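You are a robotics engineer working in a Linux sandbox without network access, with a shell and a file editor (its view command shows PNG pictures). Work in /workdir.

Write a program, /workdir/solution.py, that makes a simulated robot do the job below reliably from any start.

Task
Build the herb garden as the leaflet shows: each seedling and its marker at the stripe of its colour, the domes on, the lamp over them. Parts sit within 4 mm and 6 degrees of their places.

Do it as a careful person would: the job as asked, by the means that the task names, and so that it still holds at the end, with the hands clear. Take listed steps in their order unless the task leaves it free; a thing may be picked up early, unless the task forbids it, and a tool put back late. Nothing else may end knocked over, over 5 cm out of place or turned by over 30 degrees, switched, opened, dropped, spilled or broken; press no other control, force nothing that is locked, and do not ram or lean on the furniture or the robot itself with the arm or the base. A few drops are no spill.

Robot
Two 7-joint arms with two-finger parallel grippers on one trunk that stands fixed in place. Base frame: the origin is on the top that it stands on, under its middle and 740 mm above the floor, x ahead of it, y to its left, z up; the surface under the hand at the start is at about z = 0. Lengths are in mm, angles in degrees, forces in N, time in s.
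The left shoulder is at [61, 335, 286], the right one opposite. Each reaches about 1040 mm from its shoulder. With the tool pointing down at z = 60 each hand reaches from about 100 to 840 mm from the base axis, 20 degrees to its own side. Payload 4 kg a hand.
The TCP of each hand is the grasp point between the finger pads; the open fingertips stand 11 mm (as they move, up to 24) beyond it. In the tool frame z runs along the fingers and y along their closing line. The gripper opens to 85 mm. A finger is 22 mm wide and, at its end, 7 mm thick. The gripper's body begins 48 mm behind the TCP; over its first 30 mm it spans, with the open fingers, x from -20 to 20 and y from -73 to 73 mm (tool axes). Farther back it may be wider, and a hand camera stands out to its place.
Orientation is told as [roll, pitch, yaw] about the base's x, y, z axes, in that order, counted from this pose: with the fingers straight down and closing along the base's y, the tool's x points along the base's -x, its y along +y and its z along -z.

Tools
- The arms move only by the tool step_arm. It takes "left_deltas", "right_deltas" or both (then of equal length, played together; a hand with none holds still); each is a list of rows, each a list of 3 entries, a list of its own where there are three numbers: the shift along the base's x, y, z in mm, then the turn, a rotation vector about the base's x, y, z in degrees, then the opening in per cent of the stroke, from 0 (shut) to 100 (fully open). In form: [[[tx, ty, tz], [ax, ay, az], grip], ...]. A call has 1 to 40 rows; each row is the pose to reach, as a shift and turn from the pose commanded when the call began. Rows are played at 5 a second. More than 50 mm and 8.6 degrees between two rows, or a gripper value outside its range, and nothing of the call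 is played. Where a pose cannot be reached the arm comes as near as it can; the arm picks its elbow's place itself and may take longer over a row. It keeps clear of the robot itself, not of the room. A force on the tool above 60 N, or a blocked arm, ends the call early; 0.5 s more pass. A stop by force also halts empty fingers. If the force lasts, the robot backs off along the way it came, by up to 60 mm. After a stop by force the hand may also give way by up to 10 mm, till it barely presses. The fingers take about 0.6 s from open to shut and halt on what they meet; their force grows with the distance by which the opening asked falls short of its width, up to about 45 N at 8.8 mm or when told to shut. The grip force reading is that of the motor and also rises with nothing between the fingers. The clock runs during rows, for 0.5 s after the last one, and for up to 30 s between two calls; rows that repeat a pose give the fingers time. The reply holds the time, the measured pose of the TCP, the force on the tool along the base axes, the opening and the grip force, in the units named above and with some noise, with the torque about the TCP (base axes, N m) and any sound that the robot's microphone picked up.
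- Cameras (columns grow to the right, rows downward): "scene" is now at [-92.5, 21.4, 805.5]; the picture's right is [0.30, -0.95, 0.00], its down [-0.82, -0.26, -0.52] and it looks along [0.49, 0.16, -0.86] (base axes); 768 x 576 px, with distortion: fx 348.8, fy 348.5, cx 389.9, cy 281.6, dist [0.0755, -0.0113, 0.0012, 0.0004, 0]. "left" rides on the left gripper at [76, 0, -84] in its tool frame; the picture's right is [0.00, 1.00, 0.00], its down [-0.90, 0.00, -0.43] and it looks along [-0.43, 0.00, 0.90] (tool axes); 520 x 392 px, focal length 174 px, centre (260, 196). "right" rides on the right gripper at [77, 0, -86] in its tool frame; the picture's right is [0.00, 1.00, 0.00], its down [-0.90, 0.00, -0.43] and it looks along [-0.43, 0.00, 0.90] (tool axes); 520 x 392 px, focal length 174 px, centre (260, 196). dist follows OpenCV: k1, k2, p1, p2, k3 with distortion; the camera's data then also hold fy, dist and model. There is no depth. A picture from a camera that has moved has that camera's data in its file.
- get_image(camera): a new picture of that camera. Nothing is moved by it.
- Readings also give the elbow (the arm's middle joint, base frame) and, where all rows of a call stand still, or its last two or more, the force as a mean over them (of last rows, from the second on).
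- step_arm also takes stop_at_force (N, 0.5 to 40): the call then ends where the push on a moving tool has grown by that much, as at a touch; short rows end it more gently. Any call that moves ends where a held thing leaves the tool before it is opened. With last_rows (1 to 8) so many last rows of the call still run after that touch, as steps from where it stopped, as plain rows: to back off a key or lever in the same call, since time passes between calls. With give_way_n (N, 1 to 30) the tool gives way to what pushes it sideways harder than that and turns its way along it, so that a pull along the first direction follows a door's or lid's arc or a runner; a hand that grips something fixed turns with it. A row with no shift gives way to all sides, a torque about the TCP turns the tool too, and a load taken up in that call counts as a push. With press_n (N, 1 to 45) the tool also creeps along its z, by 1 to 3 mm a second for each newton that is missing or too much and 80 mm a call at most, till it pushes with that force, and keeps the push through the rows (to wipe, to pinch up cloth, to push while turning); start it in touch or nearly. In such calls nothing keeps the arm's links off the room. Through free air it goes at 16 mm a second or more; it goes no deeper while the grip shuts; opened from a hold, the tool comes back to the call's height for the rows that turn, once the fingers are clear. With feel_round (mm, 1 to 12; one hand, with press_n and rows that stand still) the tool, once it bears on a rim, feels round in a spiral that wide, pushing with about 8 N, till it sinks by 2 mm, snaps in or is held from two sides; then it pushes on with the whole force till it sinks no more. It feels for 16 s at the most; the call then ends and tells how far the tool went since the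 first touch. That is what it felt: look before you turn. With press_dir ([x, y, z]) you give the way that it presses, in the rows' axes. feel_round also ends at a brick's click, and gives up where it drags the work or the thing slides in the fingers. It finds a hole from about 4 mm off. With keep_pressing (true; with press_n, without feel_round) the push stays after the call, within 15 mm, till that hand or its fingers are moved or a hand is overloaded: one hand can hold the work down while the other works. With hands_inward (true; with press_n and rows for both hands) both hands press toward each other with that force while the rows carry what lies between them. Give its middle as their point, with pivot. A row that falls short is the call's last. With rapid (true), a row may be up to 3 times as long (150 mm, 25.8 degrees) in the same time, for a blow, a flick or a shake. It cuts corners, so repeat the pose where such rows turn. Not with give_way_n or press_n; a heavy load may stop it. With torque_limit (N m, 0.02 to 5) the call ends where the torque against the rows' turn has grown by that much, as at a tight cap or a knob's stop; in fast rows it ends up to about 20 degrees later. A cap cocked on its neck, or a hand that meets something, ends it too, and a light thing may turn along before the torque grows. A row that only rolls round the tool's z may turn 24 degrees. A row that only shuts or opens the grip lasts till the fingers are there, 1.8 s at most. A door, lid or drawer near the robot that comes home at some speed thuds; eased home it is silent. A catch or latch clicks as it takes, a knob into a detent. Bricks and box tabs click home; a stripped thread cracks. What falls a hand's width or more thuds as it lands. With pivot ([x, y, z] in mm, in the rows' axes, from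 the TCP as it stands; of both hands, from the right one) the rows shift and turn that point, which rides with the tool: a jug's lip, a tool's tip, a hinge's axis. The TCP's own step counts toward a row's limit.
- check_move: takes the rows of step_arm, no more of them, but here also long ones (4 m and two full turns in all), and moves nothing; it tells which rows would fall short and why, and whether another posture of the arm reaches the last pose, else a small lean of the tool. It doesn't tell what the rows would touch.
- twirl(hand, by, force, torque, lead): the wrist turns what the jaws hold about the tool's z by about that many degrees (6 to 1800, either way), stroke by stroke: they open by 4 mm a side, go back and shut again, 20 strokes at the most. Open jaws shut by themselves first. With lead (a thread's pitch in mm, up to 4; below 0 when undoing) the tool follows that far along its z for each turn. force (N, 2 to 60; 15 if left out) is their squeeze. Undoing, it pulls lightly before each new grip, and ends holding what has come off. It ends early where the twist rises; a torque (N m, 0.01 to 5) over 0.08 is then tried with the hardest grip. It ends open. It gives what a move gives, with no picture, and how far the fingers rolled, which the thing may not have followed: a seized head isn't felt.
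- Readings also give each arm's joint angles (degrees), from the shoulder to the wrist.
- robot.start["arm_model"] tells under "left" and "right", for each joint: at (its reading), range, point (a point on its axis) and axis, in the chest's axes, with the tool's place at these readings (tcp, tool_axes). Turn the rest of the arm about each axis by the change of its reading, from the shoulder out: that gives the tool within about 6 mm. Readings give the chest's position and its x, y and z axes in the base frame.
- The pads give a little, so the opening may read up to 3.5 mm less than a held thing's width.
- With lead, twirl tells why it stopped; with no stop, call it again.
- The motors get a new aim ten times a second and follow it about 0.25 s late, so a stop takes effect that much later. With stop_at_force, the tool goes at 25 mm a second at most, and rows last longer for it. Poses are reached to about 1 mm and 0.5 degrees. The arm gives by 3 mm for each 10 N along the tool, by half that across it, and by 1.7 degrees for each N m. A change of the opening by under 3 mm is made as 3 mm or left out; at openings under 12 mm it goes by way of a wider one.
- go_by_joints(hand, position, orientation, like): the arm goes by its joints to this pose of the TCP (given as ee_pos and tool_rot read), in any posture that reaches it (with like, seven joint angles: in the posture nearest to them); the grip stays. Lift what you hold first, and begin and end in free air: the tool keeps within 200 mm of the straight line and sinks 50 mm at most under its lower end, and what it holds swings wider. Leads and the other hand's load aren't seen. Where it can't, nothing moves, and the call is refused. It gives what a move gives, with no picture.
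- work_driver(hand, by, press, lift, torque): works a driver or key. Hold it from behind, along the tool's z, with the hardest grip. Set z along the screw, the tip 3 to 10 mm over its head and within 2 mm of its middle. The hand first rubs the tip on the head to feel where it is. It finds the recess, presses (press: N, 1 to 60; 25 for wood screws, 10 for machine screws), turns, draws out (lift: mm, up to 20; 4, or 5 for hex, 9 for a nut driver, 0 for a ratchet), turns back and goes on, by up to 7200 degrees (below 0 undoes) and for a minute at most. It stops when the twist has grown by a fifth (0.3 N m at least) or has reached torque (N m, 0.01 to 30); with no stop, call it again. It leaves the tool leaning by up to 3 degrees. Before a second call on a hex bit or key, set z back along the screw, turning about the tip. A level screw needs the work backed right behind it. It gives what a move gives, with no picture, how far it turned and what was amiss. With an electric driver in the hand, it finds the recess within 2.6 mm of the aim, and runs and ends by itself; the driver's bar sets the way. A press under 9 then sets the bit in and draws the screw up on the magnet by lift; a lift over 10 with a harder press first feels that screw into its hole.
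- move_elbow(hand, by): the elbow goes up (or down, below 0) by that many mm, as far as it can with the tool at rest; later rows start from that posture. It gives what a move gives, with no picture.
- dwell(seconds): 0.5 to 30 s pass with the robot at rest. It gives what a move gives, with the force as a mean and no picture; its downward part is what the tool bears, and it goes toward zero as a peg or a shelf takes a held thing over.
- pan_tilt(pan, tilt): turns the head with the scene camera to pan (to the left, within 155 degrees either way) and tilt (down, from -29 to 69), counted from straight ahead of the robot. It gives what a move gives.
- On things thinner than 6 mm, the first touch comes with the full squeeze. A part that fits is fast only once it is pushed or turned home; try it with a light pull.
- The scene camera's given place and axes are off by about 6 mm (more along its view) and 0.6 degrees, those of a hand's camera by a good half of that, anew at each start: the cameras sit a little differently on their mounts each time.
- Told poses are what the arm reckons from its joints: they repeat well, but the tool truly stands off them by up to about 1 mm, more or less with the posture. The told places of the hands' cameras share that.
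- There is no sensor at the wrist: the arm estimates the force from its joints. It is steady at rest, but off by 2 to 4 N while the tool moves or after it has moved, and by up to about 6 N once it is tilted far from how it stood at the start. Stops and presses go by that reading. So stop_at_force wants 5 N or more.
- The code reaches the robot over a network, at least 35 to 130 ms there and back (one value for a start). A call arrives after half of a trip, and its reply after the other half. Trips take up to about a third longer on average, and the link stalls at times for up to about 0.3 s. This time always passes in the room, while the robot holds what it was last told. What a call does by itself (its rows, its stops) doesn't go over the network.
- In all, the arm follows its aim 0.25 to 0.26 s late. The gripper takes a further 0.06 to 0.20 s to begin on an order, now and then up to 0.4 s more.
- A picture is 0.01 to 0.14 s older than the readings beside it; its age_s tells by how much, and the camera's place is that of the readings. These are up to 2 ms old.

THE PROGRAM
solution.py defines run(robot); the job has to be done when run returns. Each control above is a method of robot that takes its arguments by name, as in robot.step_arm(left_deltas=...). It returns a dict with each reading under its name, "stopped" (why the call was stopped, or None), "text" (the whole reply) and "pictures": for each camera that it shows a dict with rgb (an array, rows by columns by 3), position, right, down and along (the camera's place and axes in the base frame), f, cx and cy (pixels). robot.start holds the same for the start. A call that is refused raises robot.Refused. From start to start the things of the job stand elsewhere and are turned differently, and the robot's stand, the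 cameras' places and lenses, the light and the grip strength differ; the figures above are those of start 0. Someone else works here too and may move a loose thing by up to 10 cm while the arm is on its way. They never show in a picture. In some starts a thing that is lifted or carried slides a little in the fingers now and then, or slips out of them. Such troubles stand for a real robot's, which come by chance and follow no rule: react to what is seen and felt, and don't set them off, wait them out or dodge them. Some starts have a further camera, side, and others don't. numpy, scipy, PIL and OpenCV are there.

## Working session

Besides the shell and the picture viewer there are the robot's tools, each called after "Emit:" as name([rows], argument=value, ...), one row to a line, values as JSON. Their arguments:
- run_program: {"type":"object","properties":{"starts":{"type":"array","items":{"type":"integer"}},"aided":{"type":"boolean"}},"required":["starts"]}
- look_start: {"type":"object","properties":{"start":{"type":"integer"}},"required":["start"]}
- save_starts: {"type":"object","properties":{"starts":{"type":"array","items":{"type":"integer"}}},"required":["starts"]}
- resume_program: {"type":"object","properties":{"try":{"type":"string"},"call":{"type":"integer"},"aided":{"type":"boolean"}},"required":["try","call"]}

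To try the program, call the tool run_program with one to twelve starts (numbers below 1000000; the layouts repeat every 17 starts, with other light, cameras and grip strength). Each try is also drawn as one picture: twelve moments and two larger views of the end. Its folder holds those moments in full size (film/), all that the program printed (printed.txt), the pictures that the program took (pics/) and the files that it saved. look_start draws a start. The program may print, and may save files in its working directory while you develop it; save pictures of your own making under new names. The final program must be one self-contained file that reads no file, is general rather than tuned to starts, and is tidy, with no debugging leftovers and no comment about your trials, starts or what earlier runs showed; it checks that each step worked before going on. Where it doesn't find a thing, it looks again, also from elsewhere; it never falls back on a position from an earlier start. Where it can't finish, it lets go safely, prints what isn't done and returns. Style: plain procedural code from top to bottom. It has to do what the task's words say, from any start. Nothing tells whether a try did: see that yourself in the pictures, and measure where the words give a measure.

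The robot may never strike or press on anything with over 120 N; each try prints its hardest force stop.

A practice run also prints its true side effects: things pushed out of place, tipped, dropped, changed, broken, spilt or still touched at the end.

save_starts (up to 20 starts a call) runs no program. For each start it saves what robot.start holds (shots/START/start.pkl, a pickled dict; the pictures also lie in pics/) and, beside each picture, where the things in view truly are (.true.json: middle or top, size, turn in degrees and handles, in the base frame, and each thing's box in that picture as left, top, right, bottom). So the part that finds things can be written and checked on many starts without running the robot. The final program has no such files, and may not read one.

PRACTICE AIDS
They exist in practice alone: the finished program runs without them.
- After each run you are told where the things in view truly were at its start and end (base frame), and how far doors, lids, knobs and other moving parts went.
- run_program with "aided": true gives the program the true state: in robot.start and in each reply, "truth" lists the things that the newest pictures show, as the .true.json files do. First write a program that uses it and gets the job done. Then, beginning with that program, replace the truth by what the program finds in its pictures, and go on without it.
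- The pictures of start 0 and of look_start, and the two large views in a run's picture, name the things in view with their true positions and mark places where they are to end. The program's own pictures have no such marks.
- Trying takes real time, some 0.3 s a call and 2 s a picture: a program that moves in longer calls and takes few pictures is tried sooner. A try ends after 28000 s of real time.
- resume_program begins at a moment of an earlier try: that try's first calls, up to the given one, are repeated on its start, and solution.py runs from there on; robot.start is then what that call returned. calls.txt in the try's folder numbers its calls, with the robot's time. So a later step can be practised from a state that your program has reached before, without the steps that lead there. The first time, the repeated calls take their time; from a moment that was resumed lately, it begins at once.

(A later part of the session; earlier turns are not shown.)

```bash
cd /workdir && wc -l src/*.py && cat src/f_job.py
```

```text
    85 src/a_frames.py
   226 src/b_models.py
   570 src/c_vision.py
   267 src/d_motion.py
   113 src/e_survey.py
   957 src/f_job.py
  2218 total


# ---------------------------------------------------------------- keeping track of the parts

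# How far a pose may be off: on the table, in a stack, in its seat and in the fingers.
NEARBY, ASTRAY = (3., 3., 0.7, 0.15, 0.15, 1.5), (6., 6., 0.7, 0.15, 0.15, 4.)
SNUG, LEANING = (0.8, 0.8, 0.4, 0.1, 0.1, 0.4), (0.8, 0.8, 0.4, 0.7, 0.7, 1.)
IN_PLACE, ASKEW = (2., 2., 2., 2., 2., 2.), (5., 5., 6., 7., 7., 4.)
FIRM, SHIFTED, TURNED = (1., 0.6, 1., 0.4, 1., 0.4), (5., 0.6, 5., 0.4, 1.5, 0.4), (6., 0.6, 6., 0.4, 10., 0.4)
# The tilts, and the turns about its own axis, at which a part that has fallen can come to rest.
TIPPED = {"float": [(98.8, 0.), (90., 0.)], "pot": [(76.5, 0.), (180., 0.)], "seedling": [(90., 0.), (82.4, 0.)],
          "marker": [(96.5, 0.), (90., 90.)], "dome": [(90., 0.), (180., 0.)], "post": [(90., 0.)],
          "lamp": [(90., 0.), (180., 0.)]}
# In how many directions a part fits its place.
WAYS = {"float": 24, "pot": 24, "seedling": 24, "marker": 2, "dome": 24, "post": 4}
# Where the parts that cannot stand by themselves can wait: in the rack, or a marker across the empty socket.
HOLDERS = {"marker": [("rack", pose(x, 0., 8.)) for x in RACK_SLOTS]
           + [("tank", pose(0., SOCKET_Y, 34.5, yaw)) for yaw in (0., 90.)],
           "post": [("rack", pose(RACK_POST, 0., 6.))]}


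def kind_of(name):
    return name.rstrip(" 123").split()[-1]


def is_round(name):
    return name.rstrip(" 123") in ROUND


def upright(T):
    return tilt(T) < 25


def ways(name):
    return WAYS.get(kind_of(name), 1)


def stances(name):
    """The poses in which a part can rest at the origin, the upright one first."""
    tipped = [pose(roll=angle) @ pose(yaw=spin) for angle, spin in TIPPED.get(kind_of(name), ())]
    return [np.eye(4)] + [raised(T, -apply(T, corners_of(parts[name]["model"]))[:, 2].min()) for T in tipped]


def stance_like(name, T):
    return min(stances(name), key=lambda stance: abs(tilt(stance) - tilt(T)) + 45 * abs(stance[2, 0] - abs(T[2, 0])))


def laid_flat(name, T):
    """The pose on the table that comes nearest to this one."""
    hub, stance = hub_of(parts[name]["model"]), stance_like(name, T)
    flat = pose(yaw=bearing(T[:, 2]) + 90 if abs(stance[2, 2]) < 0.9 else bearing(T[:, 0])) @ stance
    flat[:2, 3] += (apply(T, hub) - apply(flat, hub))[:2]
    return flat


def settle(name):
    """Bring the estimate of a loose part back to the height and the tilt at which it rests."""
    stance = parts[name].get("stance", np.eye(4))
    flat = parts[name]["pose"] @ inverse(stance)
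    relocate(name, pose(*flat[:2, 3], 0., bearing(flat[:, 0])) @ stance)


def recognise(view, name, spread):
    """Fit a part from where it is thought to be; the merit says how well edges and colour agree."""
    model, others = parts[name]["model"], all_but(name)
    found = fit([view], model, parts[name]["pose"], spread, others)
    # Colour says less of a part that sits in another; but by its edges alone, a bare pot could pass for a dome.
    leniency = 0.1 if parts[name]["on"] is None else {"dome": 0.1, "float": 1.}.get(kind_of(name), 0.4)
    found["merit"] = min(found["support"], colour_share(view, model, found["pose"], others) + leniency)
    if parts[name]["on"] is None:       # a good silhouette makes up for faint edges or a side in the shade
        score = match(view, model, found["pose"], pyramids(view, model), 0.)[0]
        found["merit"] = max(found["merit"], (found["support"] + score) / 2 - 0.05)
    found["merit"] *= found["count"] > 15
    return found


def move_stack(name, T):
    """Give a part a new pose, and with it the stack that it belongs to."""
    base = root(name)
    relocate(base, T @ inverse(parts[name]["pose"]) @ parts[base]["pose"])


def anchor(name):
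    """The part by which the stack of a part is best recognised."""
    return "deck" if root(name) == root("deck") else root(name)


def strangers(name):
    return [other for other in parts if root(other) != root(name)]


def leads(view, name, poses, around=None):
    """Scores and poses at which a view may show a part that rests as in one of these poses, best first."""
    ignore, found = explained(view, strangers(name)), []
    for T in poses:
        turns = 1 if is_round(name) and abs(T[2, 2]) > 0.99 else 20
        found += search(view, parts[name]["model"], T, turns, ignore, 3, around)
    hub = hub_of(parts[name]["model"])
    return sorted((lead for lead in found if clutter_distance(apply(lead[1], [hub])) > 0), key=rating, reverse=True)


def in_plain_view(view, name):
    return share_in_sight(view, parts[name]["model"], parts[name]["pose"], strangers(name)) > 0.42


def seek(view, name):
    """Fits of a part that may have been moved, but has not fallen."""
    before, fits = parts[name]["pose"], []
    for _, T in leads(view, name, [before], None if parts[name].get("lost") else (before[:3, 3], 250.)):
        move_stack(name, T)
        move_stack(name, recognise(view, name, ASTRAY)["pose"])
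        fits += [recognise(view, name, NEARBY)] if in_plain_view(view, name) else []
    move_stack(name, before)
    return fits


def revisit(view, name, spread):
    """Fit a part that is thought to have stayed put; in the shade, its edges alone may vouch for it."""
    found = recognise(view, name, spread)
    if parts[name]["on"] is None and not parts[name].get("lost") and found["count"] > 30:
        found["merit"] = max(found["merit"], found["support"] - 0.2)
    return found


def spot(view, name):
    """Update a resting part and its stack from a view, also where it has been moved; whether the view shows it.

    A view of a few edges only may refine the pose, but is not trusted with a leap.
    """
    settle(root(name))
    base = anchor(name)
    best, lost = revisit(view, base, SNUG), parts[base].get("lost")
    if lost or (best["merit"] < 0.9 and in_plain_view(view, base)):
        fits = [revisit(view, base, NEARBY)]
        if lost or max(best["merit"], fits[0]["merit"]) < 0.6:
            fits += seek(view, base)
        better = [found for found in fits if found["merit"] > max(best["merit"] + 0.05, 0.55)]
        best = max(better, key=lambda found: found["merit"], default=best)
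    if best["merit"] < 0.5:
        return False
    move_stack(base, best["pose"])
    parts[base]["lost"] = False
    if name != base:
        found = recognise(view, name, SNUG if name == "tank" else LEANING)
        if found["merit"] > 0.5:
            relocate(name, found["pose"])
    return True


def review(view, around):
    """Update the loose parts near a point that the view shows well."""
    for name, part in parts.items():
        near = norm(part["pose"][:2, 3] - around[:2]) < 280
        if near and name == anchor(name) and name not in ["robot"] + carried():
            if share_in_sight(view, part["model"], part["pose"], strangers(name)) > 0.7:
                spot(view, name)


def free_holders(name):
    """The host and seat of each holder in which a part could stand."""
    taken = np.array([parts[other]["pose"][:2, 3] for other in all_but(name) if kind_of(other) in HOLDERS])
    return [(host, seat) for host, seat in HOLDERS.get(kind_of(name), ())
            if norm(taken - (parts[host]["pose"] @ seat)[:2, 3]).min() > 5]


def in_a_seat(view, name, seats):
    """Whether a view shows that a fallen part has dropped into one of these seats."""
    before = dict(parts[name])
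    for host, seat in seats:
        parts[name].update(on=host, pose=parts[host]["pose"] @ seat)
        found = recognise(view, name, IN_PLACE)
        if found["merit"] > 0.65 and found["count"] > 30 and norm(difference(parts[name]["pose"], found["pose"])) < 6:
            return True
    parts[name].update(before)
    return False


def pin_down(views, name):
    """The merit, pose and stance of a fallen part as two views show it, on the table or on other things."""
    model, others, fits = parts[name]["model"], all_but(name), []
    masks = [pyramids(view, model, explained(view, others)) for view in views]
    for _, lead in leads(views[0], name, stances(name))[:6]:
        free = triangulate(views, model, masks, lead)
        for T, spread in ((lead, ASTRAY), (laid_flat(name, free), ASTRAY), (free, ASKEW)):
            found = fit(views, model, fit(views, model, T, spread, others)["pose"], np.divide(spread, 2), others)
            score = np.mean([match(view, model, found["pose"], mask, 0.)[0] for view, mask in zip(views, masks)])
            off = difference(laid_flat(name, found["pose"]), found["pose"])
            nearly_flat = abs(off[2]) < 6 and abs(tilt(found["pose"]) - tilt(stance_like(name, found["pose"]))) < 10
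            merit = (found["support"] + score) / 2 - (T is free) * (0.15 if nearly_flat else 0.04)
            if apply(found["pose"], corners_of(model))[:, 2].min() > -6:
                fits.append((merit, found["pose"], found["pose"] if T is free else T))
    return max(fits, key=rating, default=(0., None, None))


def track_down(view, name):
    """Find a fallen part from this view and from a closer one; whether it is found."""
    part = parts[name]
    for _, T in leads(view, name, stances(name))[:1]:
        part["pose"], size = T, norm(np.ptp(corners_of(part["model"]), axis=0))
        close = look_at(apply(T, hub_of(part["model"])), 180. + size / 2, earlier=[view])
        merit, found, stance = pin_down([close, view], name) if close else (0., None, None)
        if merit > 0.52:
            spin = pose(yaw=(bearing(stance[2]) - 90) * (is_round(name) and not upright(stance)))
            part.update(pose=found @ spin, stance=stance @ spin)
            return True
    return False


def find(name, seats):
    """Look for a part, first where it was and then all over the table; returns the view that shows it."""
    settle(root(name))
    views, last = [], np.r_[parts[name]["pose"][:2, 3], 30.]
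    fallen = name not in ("tank", "rack") and parts[name]["on"] is None
    for point in [last, last] + hiding_places(last):
        view = look_at(point, 300., earlier=views[-1:])
        if view:
            views.append(view)
            if (in_a_seat(view, name, seats) or track_down(view, name)) if fallen else spot(view, name):
                parts[name]["lost"] = False
                return view
    raise RuntimeError(f"the {name} is nowhere to be seen")


def measure_load(view):
    """Update the pose of the part in the fingers, where it may have slid; false if the view speaks against it."""
    hand, name = view["hand"], load(view["hand"])
    part, grip = parts[name], view["tool"] @ pose(z=fingertip(width_of(hand)) - 8)
    narrowing = (width_of(hand) + 0.7) / part["width"] if kind_of(name) in SQUEEZE else 1.
    squeeze = inverse(part["hold"]) @ np.diag([1., narrowing, 1., 1.]) @ part["hold"]
    start, best = view["tool"] @ part["hold"] @ squeeze, None
    for spread in (FIRM, SHIFTED, TURNED):
        found = fit([view], part["model"], start, spread, all_but(name), grip)
        found["hold"] = inverse(view["tool"]) @ found["pose"] @ inverse(squeeze)
        if best is None or (best["support"] < 0.75 and found["support"] > best["support"] + 0.15):
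            part["hold"], best = part["hold"] if best is None else found["hold"], found
    relocate(name, state["tool"][hand] @ best["hold"])
    return best["support"] > 0.35 or best["count"] < 12


# ---------------------------------------------------------------- choosing a grasp

# Where the fingertips meet a standing part, its width there and the sides on which the camera may stand.
ALL_ROUND = range(0, 360, 15)
GRIPS = {
    "float": [((0, 0, 60), 7., ALL_ROUND)],
    "deck": [((x, -34, 8), 6., (90, 270)) for x in (40, -40)],
    "pot": [((0, 0, 42.5), 47., ALL_ROUND)],
    "seedling": [((0, 0, 49), 38., ALL_ROUND)],
    "marker": [((0, 0, 29), 4., (0, 180))],
    "dome": [((0, 0, 22), 56.6, ALL_ROUND)],
    "post": [((0, 0, 142), 14., (0, 90, 180, 270))],
    "lamp": [((0, LAMP_ARM, 4), 24.8, (90,))] + [((x, 0, 4), 32., (0, 180)) for x in (32, -32)]
    + [((0, LAMP_ARM, 4), 24.8, (270,))],
}
# Where a part that has tipped over can be pinched: the point, the direction of the closing line and the width.
X, Y, Z = np.eye(3)
PINCHES = {
    "float": [((0, 0, 8), X, 25.), ((0, 0, 34), X, 7.)],
    "pot": [((0, 0, 39.5), X, 56.), ((0, 0, 26), Z, 52.)],
    "seedling": [((0, 0, 44), X, 38.)],
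    "marker": [((0, 0, 31), X, 34.), ((0, 0, 9), X, 14.), ((0, 0, 5), Y, 3.), ((0, 0, 42), Y, 4.)]
    + [((0, 0, 36), unit(side * X + slope * Z), width) for slope, width in ((0.4, 42.), (0.9, 44.)) for side in (-1, 1)]
    + [((0, 0, 25), Z, 50.)],
    "dome": [((0, 0, 22), X, 56.6)],
    "post": [((0, 0, z), axis, 14.) for z in (85, 40, 150) for axis in (X, Y)],
    "lamp": [((x, 0, 12.5), axis, width) for axis, width in ((Y, 32.), (Z, 25.)) for x in (45, -45)]
    + [((0, LAMP_ARM, 12.5), X, 24.8)],
}
# How far a part goes into its place.
DEPTH = {"float": 17., "deck": 30., "pot": 38., "seedling": 48., "marker": 22., "dome": 44., "post": 37., "lamp": 20.}
# How far the fingers shut beyond the width of a thin cup, which would turn oval in the full grip.
SQUEEZE = {"dome": (3.6, 4.6, 5.6), "pot": (7.,)}
LEANS = (0., 15., -15., 30., -30., 37., -37., 45., -45., 52., -52., 60.)
BEST_LEAN = {"marker": 20., "deck": -8.}    # let the camera see under the flange and past the deck
SAFE_GRIP = 3.5                             # the least force that carries a thin cup
PICK_GAPS, RELEASE_GAP = (16., 8.), 10.     # the narrow gap serves between close neighbours
DIP = (-1.9, 4.5)                           # the deck's pitch and roll as its first corner enters the tank
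STANDOFF = 90.                              # from how far a hand comes in when a part changes hands
DETOUR = 12.                                # the cost of setting a part down on its way
PATIENCE = 60.                              # seconds of thought about the stopovers toward one place


def grips(name, T):
    """The grips for a part at this pose: a cost, a frame in the part with z up, the width and the camera's sides."""
    if upright(T):
        return [(rank, pose(*point), *more) for rank, (point, *more) in enumerate(GRIPS[kind_of(name)])]
    up, found = T[2, :3], []
    spin = pose(yaw=(bearing(up) + 90) * is_round(name))
    for point, axis, width in PINCHES.get(kind_of(name), ()):
        closing, frame = spin[:3, :3] @ axis, pose(*point)
        if abs(closing @ up) < 0.5:
            ahead = unit(np.cross(closing, up))
            frame[:3, :3] = np.c_[ahead, closing, np.cross(ahead, closing)]
            headings = ALL_ROUND if is_round(name) and tilt(T) > 170 else (0, 180)
            cost = 3 + 12 * np.sqrt(len(found) / 3)
            found += [(cost - 0.3 * depth, frame @ pose(z=-depth), width, headings) for depth in (10., 5., 2.5)]
    return found
< truncated lines 306-632 >
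...er), goal)
    if meeting is None:
        raise RuntimeError("the other hand cannot take it over from this hold")
    _, offer, grasp, width, gap = meeting
    travel(giver, offer)
    measure_load(snapshot(giver))
    state["grip"][taker] = min(100., 100 * (width + gap) / STROKE)
    ready, loose = parts[name]["pose"] @ grasp @ pose(z=-STANDOFF), width_of(giver) + RELEASE_GAP
    go(taker, ready)
    for short in (45., 8.):
        stopped = creep(taker, parts[name]["pose"] @ grasp @ pose(z=-short))
        found = recognise(snapshot(taker), name, IN_PLACE)
        if stopped:
            break
        if found["merit"] > 0.45:
            relocate(name, found["pose"])
    if stopped or not take_hold(name, taker, grasp, width, gap):
        slide(taker, ready, 15.)
        raise RuntimeError("the other hand did not get hold of it")
    parts[name]["stance"] = np.eye(4)
    set_grip(giver, loose)
    slide(giver, state["aim"][giver] @ pose(z=-STANDOFF), 12.)
    retire(giver)
    return taker


def take_aim(view, host):
    """Measure in one picture the load and the part that is to take it; whether that part is seen."""
    if not measure_load(view) and host != "robot":
        raise RuntimeError("it does not sit in the fingers as it should")
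    return host == "robot" or spot(view, host)


def look_past(view, host):
    """Take aim from a little aside, where the load hides least of its host; whether the host is seen."""
    hand, here, wanted = view["hand"], state["aim"][view["hand"]], [parts[host], parts[anchor(host)]]
    shifts = 110 * spokes(8) + [0., 0., 15.]
    shown = [sum(share_in_sight(view, part["model"], displaced(part["pose"], -shift), carried()) for part in wanted)
             for shift in shifts]
    first = dict(view, clear=view["clear"] & ~silhouettes(view, carried()))
    for aside in (displaced(here, shift) for shift in shifts[np.argsort(shown)[::-1]]):
        spare = margins(hand, [aside], width_of(hand), cargo_of(hand)).min()
        if strain(hand, aside) < strain(hand, here) + 20 and spare > 15 and way_to(hand, aside):
            go(hand, aside)
            second = snapshot(hand)
            seen = take_aim(second, host)
            if host == "post":      # it has play in its socket, and only both views together tell how it leans
                found = fit([first, second], parts[host]["model"], parts[host]["pose"], LEANING, all_but(host))
                relocate(host, found["pose"] if found["support"] > 0.5 else parts[host]["pose"])
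            go(hand, here)
            return seen
    return False


def over_seat(hand, host, seat, height):
    """The tool's pose at which its load is this high above a seat."""
    return raised(parts[host]["pose"] @ seat, height) @ inverse(held(hand))


def handiest(hand, host, seat):
    """The seat turned in the way that suits the hand and its present hold best; None if no way will do."""
    name = load(hand)
    cost, turn = best_turn(hand, name, parts[host]["pose"] @ seat, inverse(held(hand)), parts[name]["width"])
    return seat @ turn if cost < 100 else None


def carry_over(hand, host, seat, depth):
    """Bring the load over a seat until a picture agrees; returns the seat as it is to be taken."""
    for trip in range(6):
        turned, place = handiest(hand, host, seat), (parts[host]["pose"] @ seat)[:3, 3]
        if turned is None:
            raise RuntimeError("its place cannot be reached with this hold")
        goal = over_seat(hand, host, turned, max(depth + 25, skyline(place) + 18 - place[2]))
        if trip and norm(difference(state["tool"][hand], goal)) < 12:
            slide(hand, raised(goal, -10.))
            return turned
        travel(hand, goal)
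        view = snapshot(hand)
        seen = take_aim(view, host)
        if host != "robot" and not (seen and in_plain_view(view, anchor(host))):
            if not look_past(view, host) and not seen:
                break
    parts[anchor(host)]["lost"] = True
    raise RuntimeError(f"the {host} is not where it was")


def corner_first(hand, host, seat):
    """Dip one corner of the deck into the tank, draw it against the walls and level the deck.

    Returns the seat as it then lies, or None if the deck met something.
    """
    corner = pose(-135., -57.5)
    for shift, z, pitch, roll in ((0., 18., 0., 0.), (2.5, 14., 0., 0.), (2.5, 4., *DIP), (-1.3, 4., *DIP),
                                  (-1.3, 4., DIP[0], 0.), (-1.1, 4., 0., 0.)):
        tipped = seat @ corner @ pose(shift, shift, z, 0., pitch, roll) @ inverse(corner)
        here, goal = state["aim"][hand], over_seat(hand, host, tipped, 0.)
        if follow(hand, spaced(lambda u: displaced(here, u * difference(here, goal)), 2.5, 1.), stop_at_force=8.):
            return None
    return seat @ pose(-0.8, -0.8)


def press_down(hand, host, seat):
    """Lower the load to a touch; whether there was one.

    A dome slides in the fingers before its touch is felt, and the deck may pivot in them unfelt.
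    """
    if kind_of(load(hand)) == "dome":
        creep(hand, over_seat(hand, host, seat, -3.), 2.5, 7.)
        return True
    touched = creep(hand, over_seat(hand, host, seat, -8.), 2.5, 7.)
    if load(hand) == "deck":
        measure_load(snapshot(hand))
    return bool(touched)


def beside(hand, host, seat):
    """Whether the load is too far from being over a seat to be slid there."""
    off = difference(parts[host]["pose"] @ seat, parts[load(hand)]["pose"])
    return norm(off[:2]) > 20 or abs(off[5]) > 15


def lower_home(hand, host, seat, depth, attempt):
    """Lower the load into its seat, farther aside with each attempt; if it does not go home, lift it again."""
    name, view = load(hand), snapshot(hand)
    take_aim(view, host)
    if host == "post" and share_in_sight(view, parts[host]["model"], parts[host]["pose"], carried()) < 0.95:
        look_past(view, host)
    if beside(hand, host, seat):
        return False
    reach, angle = 0.6 * np.sqrt(max(attempt - 1, 0)), 2.4 * attempt
    tried = seat @ pose(reach * np.cos(angle), reach * np.sin(angle))
    slide(hand, over_seat(hand, host, tried, depth + 3), 3.)
    if name == "deck" and host == "tank":
        tried = corner_first(hand, host, tried)
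    touched = tried is not None and press_down(hand, host, tried)
    off = difference(parts[host]["pose"] @ seat, parts[name]["pose"])
    height = off[2]
    if touched and (host == "robot" or (height < 4 and norm(off[3:5]) < 2.2)):
        return True
    if 1.5 < abs(height - depth) < 8 and kind_of(name) in HOLDERS and host != "rack":
        # The touch tells how far along the camera's line of sight the tip really is.
        sight = parts[name]["pose"][:3, 3] - (state["tool"][hand] @ inverse(state["tool_in_camera"][hand]))[:3, 3]
        relocate(name, displaced(parts[name]["pose"], sight * (depth - height) / sight[2]))
        parts[name]["hold"], height = held(hand), depth
    slide(hand, raised(state["aim"][hand], max(depth - height, 0.) + 7), 4.)
    return False


def set_in(hand, host, seat):
    """Carry the load over its seat, lower it home, let go and rise."""
    name, turned = load(hand), seat
    depth = DEPTH[kind_of(name)] if host != "robot" else 0.
    for attempt in range(12):
        if attempt % 4 == 0 or beside(hand, host, turned):
            turned = carry_over(hand, host, seat, depth)
            if creep(hand, over_seat(hand, host, turned, depth + 7)):
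                raise RuntimeError("it met something above its place")
        if lower_home(hand, host, turned, depth, attempt):
            parts[name].update(on=host if host != "robot" else None, pose=parts[host]["pose"] @ seat, stance=seat)
            set_grip(hand, parts[name]["width"] + RELEASE_GAP)
            withdraw(hand, 55.)
            return
    raise RuntimeError("it does not go into its place")


def sits(view, name, host, seat):
    """Whether a part is in its seat, by this view or by further ones; if not, it is noted as askew or lost."""
    # The deck on the tank's rim leans but little; the lamp hangs on a post that has play in its socket.
    aside, above, turn = {"deck": (3.5, 3., 2.), "lamp": (9., 8., 7.)}.get(name, (3.5, 4., 5.))
    views, askew = [view], None
    while view:
        spot(view, host)
        expected = parts[host]["pose"] @ seat
        relocate(name, expected)
        for spread in (IN_PLACE, ASKEW):
            found = recognise(view, name, spread)
            off = difference(expected, found["pose"])
            if found["merit"] > 0.55 and norm(off[:2]) < aside and abs(off[2]) < above and norm(off[3:]) < turn:
                return True
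            if found["merit"] > (askew["merit"] if askew else 0.55):
                askew = found
        view = len(views) < 3 and look_at(apply(expected, parts[name]["model"][0]["middle"]), 240., earlier=views)
        views.append(view)
    if askew:
        relocate(name, askew["pose"])
    else:
        mark_lost(name)
    return False


def put_down(hand):
    """Set the load down at a stopover; failing that, lower it where it is until it rests, and let go."""
    name = load(hand)
    stance = stance_like(name, parts[name].get("stance", np.eye(4)))
    for host, seat in stopovers(name, state["tool"][hand][:3, 3], stance):
        if handiest(hand, host, seat) is not None:
            if succeeds(name, set_in, hand, host, seat):
                return
            break
    if load(hand):
        lowest = apply(parts[name]["pose"], cargo_points(name))[:, 2].min()
        creep(hand, raised(state["aim"][hand], -lowest - 3), force=6.)
        mark_lost(name)
        set_grip(hand, width_of(hand) + RELEASE_GAP)
        withdraw(hand, 70.)


def free_hand(hand):
    """After a trouble: rise clear and get rid of the load."""
    if not rests(hand) and state["tool"][hand][2, 3] < 260:
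        withdraw(hand, 60.)
    if load(hand):
        put_down(hand)


def succeeds(name, action, *arguments):
    """Carry out an action on a part, and say so if it fails."""
    try:
        action(*arguments)
        return True
    except (RuntimeError, state["robot"].Refused) as trouble:
        print(f"{name}: {trouble}")
        return False


# ---------------------------------------------------------------- the job

FLOAT_Z, DECK_Z, POT_Z, SEEDLING_Z, MARKER_Z, DOME_Z, POST_Z, LAMP_Z = 8., 52., -32., -28., -16., 9., 20., 170.


def leaflet(herbs):
    """The leaflet's steps: each part, the part that takes it and its pose there."""
    stations = list(enumerate(zip(STATIONS, herbs), 1))
    return ([("float", "tank", pose(*RING, FLOAT_Z)), ("deck", "tank", pose(z=DECK_Z))]
            + [(f"pot {i}", "deck", pose(x, HOLE_Y, POT_Z)) for i, (x, _) in stations]
            + [(herb + " seedling", "deck", pose(x, HOLE_Y, SEEDLING_Z)) for _, (x, herb) in stations]
            + [(herb + " marker", "deck", pose(x, SLOT_Y, MARKER_Z)) for _, (x, herb) in stations]
            + [(f"dome {i}", "deck", pose(x, HOLE_Y, DOME_Z)) for i, (x, _) in stations]
            + [("post", "tank", pose(0., SOCKET_Y, POST_Z)), ("lamp", "post", pose(0., -LAMP_ARM, LAMP_Z))])


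def take_up(name, goal):
    """Get a lying part into a hand, held as if it had stood; returns that hand, or None if it was only drawn clear."""
    pinch = plan_pinch(name, goal)
    on_table = abs(difference(laid_flat(name, parts[name]["pose"]), parts[name]["pose"])[2]) < 5
    awkward = not pinch or (pinch[0] > 80 and len(state["tried"]) < 3)
    drag = on_table and awkward and plan_drag(name)
    if drag:
        state["tried"].append(drag[1])
        return drag_clear(name, *drag)
    if not pinch:
        out_of_reach(name)
    pick_up(name, *pinch[1:])
    return hand_over(pinch[1], goal)


def confirm(view, name, host, seat):
    if not sits(view, name, host, seat):
        raise RuntimeError("it does not sit right")


def fetch(name, host, seat):
    """Take a part to its seat, by way of stopovers if need be, and make sure that it sits."""
    for _ in range(4):
        for lost in [other for other in parts if parts[other].get("lost")]:
            over = lost == name and norm((parts[host]["pose"] @ seat - parts[name]["pose"])[:2, 3]) < 60
            view = find(lost, free_holders(lost) + [(host, seat)] * int(over))
            if over and parts[name]["on"] == host:
                return confirm(view, name, host, seat)
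        if upright(parts[name]["pose"]):
            hand, *pick, stop, place = plan_move(name, host, seat)
            pick_up(name, hand, *pick)
        else:
            hand, stop, place = take_up(name, parts[host]["pose"] @ seat), host, seat
        if hand:
            set_in(hand, stop, place)
        if hand and place is seat:
            return confirm(snapshot(hand), name, host, seat)
    raise RuntimeError("it gets no nearer to its place")


def install(name, host, seat):
    """Do one step of the leaflet, starting it anew after a trouble; whether it is done."""
    state["tried"] = []
    for _ in range(10):
        if succeeds(name, fetch, name, host, seat):
            return True
        for hand in HANDS:
            succeeds(name, free_hand, hand)
    return False


def inspect(steps):
    """Look at the garden; those of these steps whose part is in sight but no longer in its seat."""
    view, amiss = look_at(apply(parts["deck"]["pose"], [0., 0., 40.]), 330.), []
    for name, host, seat in steps if view else []:
        outermost, part = kind_of(name) in ("marker", "dome", "lamp"), parts[name]
        if outermost and share_in_sight(view, part["model"], part["pose"], all_but(name)) > 0.5:
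            amiss += [] if sits(view, name, host, seat) else [(name, host, seat)]
    return amiss


def carry_out(steps, later=()):
    for number, step in enumerate(steps):
        if not install(*step):
            raise RuntimeError("not done: " + ", ".join(name for name, _, _ in [*steps[number:], *later]))


def build():
    """Follow the leaflet. What has been disturbed is put right before the lamp bars the way to it."""
    *steps, lamp = leaflet(survey())
    carry_out(steps, [lamp])
    carry_out(inspect(steps) + [lamp])
    amiss = inspect(steps + [lamp])
    if amiss:
        raise RuntimeError("not in place: " + ", ".join(name for name, _, _ in amiss))


def begin(robot):
    state.update(robot=robot, tool={}, aim={}, rest={}, grip={hand: 100. for hand in HANDS}, calibrated=False,
                 mount={hand: np.eye(4) for hand in HANDS}, offsets={hand: [] for hand in HANDS}, tool_in_camera={},
                 free=np.zeros(len(GRID), bool), bare=np.zeros(len(GRID), bool))
    parts.clear()
    parts["robot"] = dict(model=MODELS["robot"], pose=np.eye(4), on=None)
    take_readings(robot.start)


def run(robot):
    begin(robot)
    if succeeds("The herb garden is not finished", build):
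        print("The herb garden is built.")
    if "table" in state:
        for hand in HANDS:
            succeeds(f"The {hand} hand is not at rest", retire, hand)
```

```bash
cd /workdir && sed -n 304,636p src/f_job.py
```

```text
    rise = (11 - abs(shift)) * abs(np.sin(np.radians(lean)))
    return pose(0., 0., rise, heading, lean) @ CAMERA_AHEAD @ pose(-shift, 0., -fingertip(width))


def grasps(name, T):
    """The costs, tool poses in the part's frame, widths and gaps of all grasps for a part at this pose."""
    rows = []
    for (cost, grip, width, headings), lean in itertools.product(grips(name, T), LEANS):
        off = abs(lean - BEST_LEAN.get(kind_of(name), 0.) * upright(T))
        cost += 0.15 * off + 0.004 * off ** 2
        rows += [(cost + PICK_GAPS[0] - gap, grip @ grasp_pose(width, heading, lean), width, gap)
                 for heading in headings for gap in PICK_GAPS]
    return [np.array(column) for column in zip(*rows)]


def effort(hand, T):
    """A cost, from the arm's posture, for coming straight down to these poses; over 100 is out of reach."""
    azimuth, radius = to_polar(hand, T)[:2]
    cost = np.maximum(strain(hand, T), strain(hand, raised(T, 90.)))
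    return cost + 0.02 * np.maximum(radius - 480, 0) + 0.1 * np.maximum(abs(azimuth) - 55, 0)


def crowding(hand, T, opening, obstacles, least=0.3):
    """A cost for what stands near the way straight down to a pose; 100 where it leaves less than the least room."""
    if margins(hand, [T], opening, (), obstacles).min() < least:
        return 100.
    spare = margins(hand, [raised(T, height) for height in (7., 35., 90., 150.)], opening, (), obstacles).min()
    return 100. if spare < least else 5 * max(0., 7. - spare)


def skyline(point):
    """The height that clears the garden near a point, and all loose parts anywhere."""
    near = norm(point[:2] - parts["tank"]["pose"][:2, 3]) < 300
    return max([85.] + [top(name) for name in parts if near and root(name) == "tank" and name != "post"])


def hover(T):
    """The pose above a grasp from which the part is looked at."""
    return raised(T, max(45., skyline(T[:3, 3]) + 40 - T[2, 3]))


def turns_of(name):
    return np.array([pose(yaw=turn) for turn in np.linspace(0., 360., ways(name), endpoint=False)])


def seatings(hand, name, seat, tools, headings):
    """The costs and the tool's poses for setting a part down, by grasp and by the part's turn in its seat."""
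    ends = seat @ turns_of(name) @ tools[:, None]
    lean = 180 - tilt(ends)
    costs = effort(hand, ends) + 0.02 * lean + 0.5 * np.maximum(lean - 45, 0) + 100 * (lean > 68)
    if name == "deck":
        costs += strain(hand, seat @ pose(0., 0., 0., 0., *DIP) @ tools[:, None])
    return costs + 0.015 * abs(to_polar(hand, ends)[3] - headings[:, None]), ends


def best_turn(hand, name, seat, grasp, width):
    """The least cost of setting a part down from one grasp, and the part's turn in its seat."""
    costs, ends = seatings(hand, name, seat, grasp[None], to_polar(hand, state["tool"][hand][None])[3])
    costs = [cost + (cost < 100 and crowding(hand, end, width + RELEASE_GAP, all_but(name), -2.))
             for cost, end in zip(costs[0], ends[0])]
    return min(costs), turns_of(name)[np.argmin(costs)]


def repeats(poses, others):
    """For each tool pose, how many of the others are nearly the same."""
    return (norm((np.reshape(others, (-1, 1, 4, 4)) - poses) @ [30., 0., 50., 1.]) < 25).sum(0)


def picks(hand, name, start):
    """The grasps of a part at this pose, with the costs of bringing a hand there."""
    costs, tools, widths, gaps = grasps(name, start)
    turn = to_polar(hand, start @ tools)[3] - to_polar(hand, state["tool"][hand])[3]
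    costs += effort(hand, start @ tools) + rests(hand) + 0.01 * abs(turn)
    return costs + 5 * repeats(start @ tools, state["tried"]) ** 1.5, tools, widths, gaps


def pairings(name, start, seat, least):
    """Ways to take a part and set it down, cheapest first by the arms' postures."""
    found = []
    for hand in HANDS:
        costs, tools, widths, gaps = picks(hand, name, start)
        near = np.flatnonzero(costs < least)
        totals, ends = seatings(hand, name, seat, tools[near], to_polar(hand, start @ tools[near])[3])
        totals += costs[near, None]
        found += [(totals[k, turn], hand, tools[near[k]], widths[near[k]], gaps[near[k]], ends[k, turn])
                  for k, turn in np.argwhere(totals < least)]
    return sorted(found, key=rating)


def choose_grasp(name, start, seat, known, least=100.):
    """The cost, hand, grasp, width and gap that serve best at a part's start, on its way and at its seat, or None.

    known: the crowding at the poses that have been examined before.
    """
    best, dead_ends, others = None, 0, all_but(name)
    for cost, hand, grasp, width, gap, end in pairings(name, start, seat, least):
        if cost >= least or dead_ends > 5:
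            break
        stops = ((start @ grasp, width + gap, parts), (end, width + RELEASE_GAP, others))
        checks = {(hand, opening, np.rint(20 * T).astype(int).tobytes()): (T, opening, obstacles)
                  for T, opening, obstacles in stops}
        for key in sorted(checks, key=lambda key: key not in known):
            if cost < least and key not in known:
                known[key] = crowding(hand, *checks[key])
            cost += known.get(key, 0.)
        if cost < least:
            lifted, cargo = raised(start @ grasp, 70.), apply(inverse(grasp), cargo_points(name))
            if (any(routes(hand, state["rest"][hand], hover(start @ grasp), width + gap))
                    and any(routes(hand, lifted, raised(end, 70.), width, cargo, others))):
                least, best = cost, (cost, hand, grasp, width, gap)
            else:
                dead_ends += 1
    return best


def stopovers(name, near, stance):
    """Hosts and seats at which a part can be set down for a while; places on the table belong to the robot."""
    if upright(stance) and kind_of(name) in HOLDERS:
        return free_holders(name)
    footprint = apply(stance, cargo_points(name)) * [1, 1, 0] + [0., 0., 25.]
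    yaws = [0.] if is_round(name) and upright(stance) else np.arange(0., 360., 45.)
    spots = sorted(itertools.product(np.arange(140., 560., 60.), np.arange(-660., 700., 60.)),
                   key=lambda spot: norm(spot - near[:2]))
    places = (pose(x, y, 0., yaw) for x, y in spots for yaw in yaws)
    free = (("robot", place @ stance) for place in places if room(apply(place, footprint), all_but(name)).min() > 24)
    return list(itertools.islice(free, 160))


def out_of_reach(name):
    """Give up a plan; a loose part is then looked at anew."""
    if parts[name]["on"] is None:
        mark_lost(name)
    raise RuntimeError("no hand can take it to its place")


def plan_move(name, host, seat):
    """The hand, grasp, width, gap, host and seat of a standing part's next move: to its place, or to a stopover."""
    start, goal, known, begun = parts[name]["pose"], parts[host]["pose"] @ seat, {}, time.process_time()
    best, target = choose_grasp(name, start, goal, known), (host, seat)
    least = best[0] - DETOUR if best else 200.
    for number, (stop, place) in enumerate(stopovers(name, (2 * start[:3, 3] + goal[:3, 3]) / 3, np.eye(4))):
        if least < 12 + number / 3 or time.process_time() > begun + PATIENCE:
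            break
        there = parts[stop]["pose"] @ place
        second = choose_grasp(name, there, goal, known, min(least - 3, 100.))
        first = second and choose_grasp(name, start, there, known, min(least - second[0], 100.))
        if first:
            least, best, target = first[0] + second[0], first, (stop, place)
    return best[1:] + target if best else out_of_reach(name)


def fingers_apart(grasp, width, other_grasp, opening):
    """The least room between a hand that holds a part and an open one that comes or goes, by their grasps."""
    boxes = np.sort(sum(finger_spans(width), HAND_BODY))
    points = np.vstack([apply(inverse(grasp) @ other_grasp @ pose(z=-back), hand_points(opening)[:, :3])
                        for back in (0., 25., 50.)])[:, None]
    return np.maximum(boxes[..., 0] - points, points - boxes[..., 1]).max(2).min()


def takeovers(name, taker, pinch, span, goal):
    """The costs, grasps, widths and gaps with which a hand can take a part out of a pinch and set it down."""
    costs, tools, widths, gaps = grasps(name, np.eye(4))
    costs += np.minimum(seatings(taker, name, goal, tools, 0 * costs)[0].min(1), 60.)
    for k in np.argsort(costs):
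        apart = fingers_apart(pinch, span, tools[k], widths[k] + gaps[k])
        if apart > 2.5 and fingers_apart(tools[k], widths[k], pinch, span + RELEASE_GAP) > 2.5:
            onward = min(best_turn(taker, name, goal, tools[k], widths[k])[0], 100.)
            yield costs[k] + 0.5 * onward + 3 * max(0., 7. - apart), tools[k], widths[k], gaps[k]


def plan_meeting(name, giver, pinch, span, goal):
    """The cost, the pose in which the giver holds a part out, and the other hand's grasp, width and gap; or None."""
    taker, back, plans = partner(giver), pose(z=-STANDOFF), []
    turns = np.array([pose(yaw=SIDE[taker] * yaw, pitch=lean) @ pose(yaw=spin) for yaw in range(40, 150, 25)
                      for lean in range(15, 130, 15) for spin in range(0, 360, 20)]) @ pose(*-pinch[:3, 3])
    spots = np.array([pose(*spot) for spot in itertools.product((340, 420, 500), (-90, 0, 90), (250, 320))])
    places, cargo = (spots[:, None] @ turns).reshape(-1, 4, 4), apply(inverse(pinch), cargo_points(name))
    for cost, grasp, width, gap in itertools.islice(takeovers(name, taker, pinch, span, goal), 16):
        for hand, tools in ((giver, places @ pinch), (taker, places @ grasp)):
            inward = -SIDE[hand] * tools[:, 1, 2]
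            cost += np.maximum(strain(hand, tools), strain(hand, tools @ back)) + 200 * (inward < 0.2)
            cost += 0.003 * (180 - tilt(tools)) ** 2 + 0.02 * abs(posture(hand, tools)[0][:, [4, 6]]).sum(1)
        plans += [(cost[k], places[k], grasp, width, gap) for k in np.argsort(cost)[:8] if cost[k] < 250]
    for cost, place, grasp, width, gap in sorted(plans, key=rating):
        offer, ready = place @ pinch, place @ grasp @ back
        spare = min(margins(giver, [offer, offer @ back], span, cargo, all_but(name)).min(),
                    margins(taker, [place @ grasp, ready], width + gap).min())
        if (spare > 15 and max(strain(giver, offer), strain(taker, ready)) < 60
                and any(routes(giver, offer @ back, state["rest"][giver], other=place @ grasp))
                and any(routes(taker, state["rest"][taker], ready, other=offer))):
            return cost, offer, grasp, width, gap
    return None


def plan_pinch(name, goal):
    """The cost, hand, grasp, width and gap for a lying part, which the other hand is to take to its goal; or None."""
    start, plans = parts[name]["pose"], []
    for hand in HANDS if grips(name, start) else ():
        free = [(cost + crowding(hand, start @ grasp, width + gap, parts), grasp, width, gap)
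                for cost, grasp, width, gap in zip(*picks(hand, name, start)) if cost < 100]
        examined = []
        for cost, grasp, width, gap in sorted(free, key=rating):
            if cost < 100 and len(examined) < 4 and not repeats(grasp, examined):
                examined.append(grasp)
                if any(routes(hand, state["rest"][hand], hover(start @ grasp), width + gap)):
                    meeting = plan_meeting(name, hand, grasp, width, goal)
                    plans.append((2 * cost + (meeting[0] if meeting else 300.), hand, grasp, width, gap))
    return min(plans, key=rating, default=None)


def plan_drag(name):
    """The hand, its pose and the shift with which shut fingertips draw a lying part into the open; or None."""
    model, start = parts[name]["model"], parts[name]["pose"]
    over = apply(start, model[0]["middle"]) + [0., 0., 100.]
    crest = over - Z * depths((over - Z)[None], over, model, start)
    footprint = apply(start, cargo_points(name)) * [1, 1, 0] + 25 * Z
    tools = np.array([pose(*crest) @ grasp_pose(0., heading, lean) for heading in ALL_ROUND for lean in LEANS])
    plans = []
    for hand, shift in itertools.product(HANDS, 55 * spokes(16)):
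        rooms = [room(footprint + share * shift, all_but(name)).min() for share in np.linspace(0., 1., 6)]
        if min(rooms) > min(rooms[0], 5.) - 1 and off_table(footprint + shift).max() < -20:
            costs = effort(hand, tools) + effort(hand, pose(*shift) @ tools) + 0.3 * abs(tilt(tools) - 155)
            costs += 2 * (25 - rooms[-1]) + 0.1 * abs(crest[0] + shift[0] - 380)
            plans += [(cost, hand, T, shift) for cost, T in zip(costs, tools) if cost < 100]
    for _, hand, T, shift in sorted(plans, key=rating)[:1500]:
        if (all(crowding(hand, displaced(T, share * shift), 0., all_but(name), 3.) < 100 for share in (0., 0.5, 1.))
                and any(routes(hand, state["rest"][hand], hover(T), 0.))):
            return hand, T, shift
    return None


# ---------------------------------------------------------------- picking up and setting in

def withdraw(hand, height):
    """Go straight up, gently at first."""
    here = state["aim"][hand]
    follow(hand, line(here, raised(here, 12.), 5.) + line(raised(here, 12.), raised(here, height), 18.))


def give_up(name, reason):
    """Break off; the part and its stack are then looked for anew."""
    parts[anchor(name)]["lost"] = True
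    if name != anchor(name):
        mark_lost(name)
    raise RuntimeError(reason)


def look_again(hand, name):
    """Update a part from the camera of the hand that is about to take it."""
    view = snapshot(hand)
    if not spot(view, name) and in_plain_view(view, anchor(name)):
        give_up(name, "it is no longer where it was")
    return view


def shut_on(hand, name, width):
    """Shut the fingers on a part; on a thin cup, harder each time until the grip is just safe."""
    for number, squeeze in enumerate(SQUEEZE.get(kind_of(name), [STROKE])):
        if number:
            set_grip(hand, width + 3)
        set_grip(hand, width - squeeze)
        if not holds(hand, SAFE_GRIP):
            follow(hand, [state["aim"][hand]] * 2)
        if holds(hand, SAFE_GRIP):
            return


def take_hold(name, hand, grasp, width, gap):
    """Close the fingers on a part; whether they hold it. One that has tipped over may be held anyhow."""
    slide(hand, parts[name]["pose"] @ grasp, 3.)
    shut_on(hand, name, width)
    anyhow = parts[name]["on"] is None and not upright(parts[name]["pose"])
    if not holds(hand) or not (anyhow or -7 < width_of(hand) - width < 2.5):
        set_grip(hand, width + gap)
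        return False
    off = difference(np.eye(4), inverse(state["tool"][hand]) @ parts[name]["pose"] @ grasp)
    hold = twist(off * [1, 0, 1, 0, 1, 0]) @ inverse(grasp)
    parts[name].update(on=hand, pose=state["tool"][hand] @ hold, hold=hold, width=max(width, width_of(hand)))
    return True


def pick_up(name, hand, grasp, width, gap):
    """Look at a part from above, take it with this grasp and lift it."""
    planned = parts[name]["pose"] @ grasp
    state["tried"].append(planned)
    state["grip"][hand] = min(100., 100 * (width + gap) / STROKE)
    travel(hand, hover(planned))
    review(look_again(hand, name), planned[:3, 3])
    goal = parts[name]["pose"] @ grasp
    if norm(difference(planned, goal)) > 12 or margins(hand, [goal], width + gap).min() < -1:
        raise RuntimeError("it, or something beside it, is not where it was first seen")
    slide(hand, raised(goal, state["tool"][hand][2, 3] - goal[2, 3]))
    if creep(hand, raised(goal, 4.)):
        withdraw(hand, 60.)
        give_up(name, "the fingers met something on the way down")
    look_again(hand, name)
    if norm(difference(goal, parts[name]["pose"] @ grasp)[:3]) > 6:
        raise RuntimeError("it is not between the fingers")
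    if not take_hold(name, hand, grasp, width, gap):
        give_up(name, "the fingers did not get hold of it")
    withdraw(hand, 60.)


def drag_clear(name, hand, start, shift):
    """Press on a lying part with shut fingertips and draw it along the table."""
    state["grip"][hand] = 0.
    travel(hand, hover(start))
    slide(hand, raised(start, 25.), 15.)
    creep(hand, raised(start, -6.), 2.5, 6.)
    mark_lost(name)
    creep(hand, raised(state["aim"][hand], -2.5), 1.25, 12.)
    creep(hand, displaced(state["aim"][hand], shift), 5., 15.)
    withdraw(hand, 70.)


def hand_over(giver, goal):
    """Pass a part that was taken up lying to the other hand, which grasps it as if it stood; returns that hand."""
    name, taker = load(giver), partner(giver)
    if not measure_load(snapshot(giver)):
        raise RuntimeError("it does not sit in the fingers as it should")
    meeting = plan_meeting(name, giver, inverse(held(giver)), width_of(giver), goal)
    if meeting is None:
        raise RuntimeError("the other hand cannot take it over from this hold")
    _, offer, grasp, width, gap = meeting
    travel(giver, offer)
    measure_load(snapshot(giver))
    state["grip"][taker] = min(100., 100 * (width + gap) / STROKE)
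    ready, loose = parts[name]["pose"] @ grasp @ pose(z=-STANDOFF), width_of(giver) + RELEASE_GAP
    go(taker, ready)
    for short in (45., 8.):
        stopped = creep(taker, parts[name]["pose"] @ grasp @ pose(z=-short))
        found = recognise(snapshot(taker), name, IN_PLACE)
        if stopped:
```

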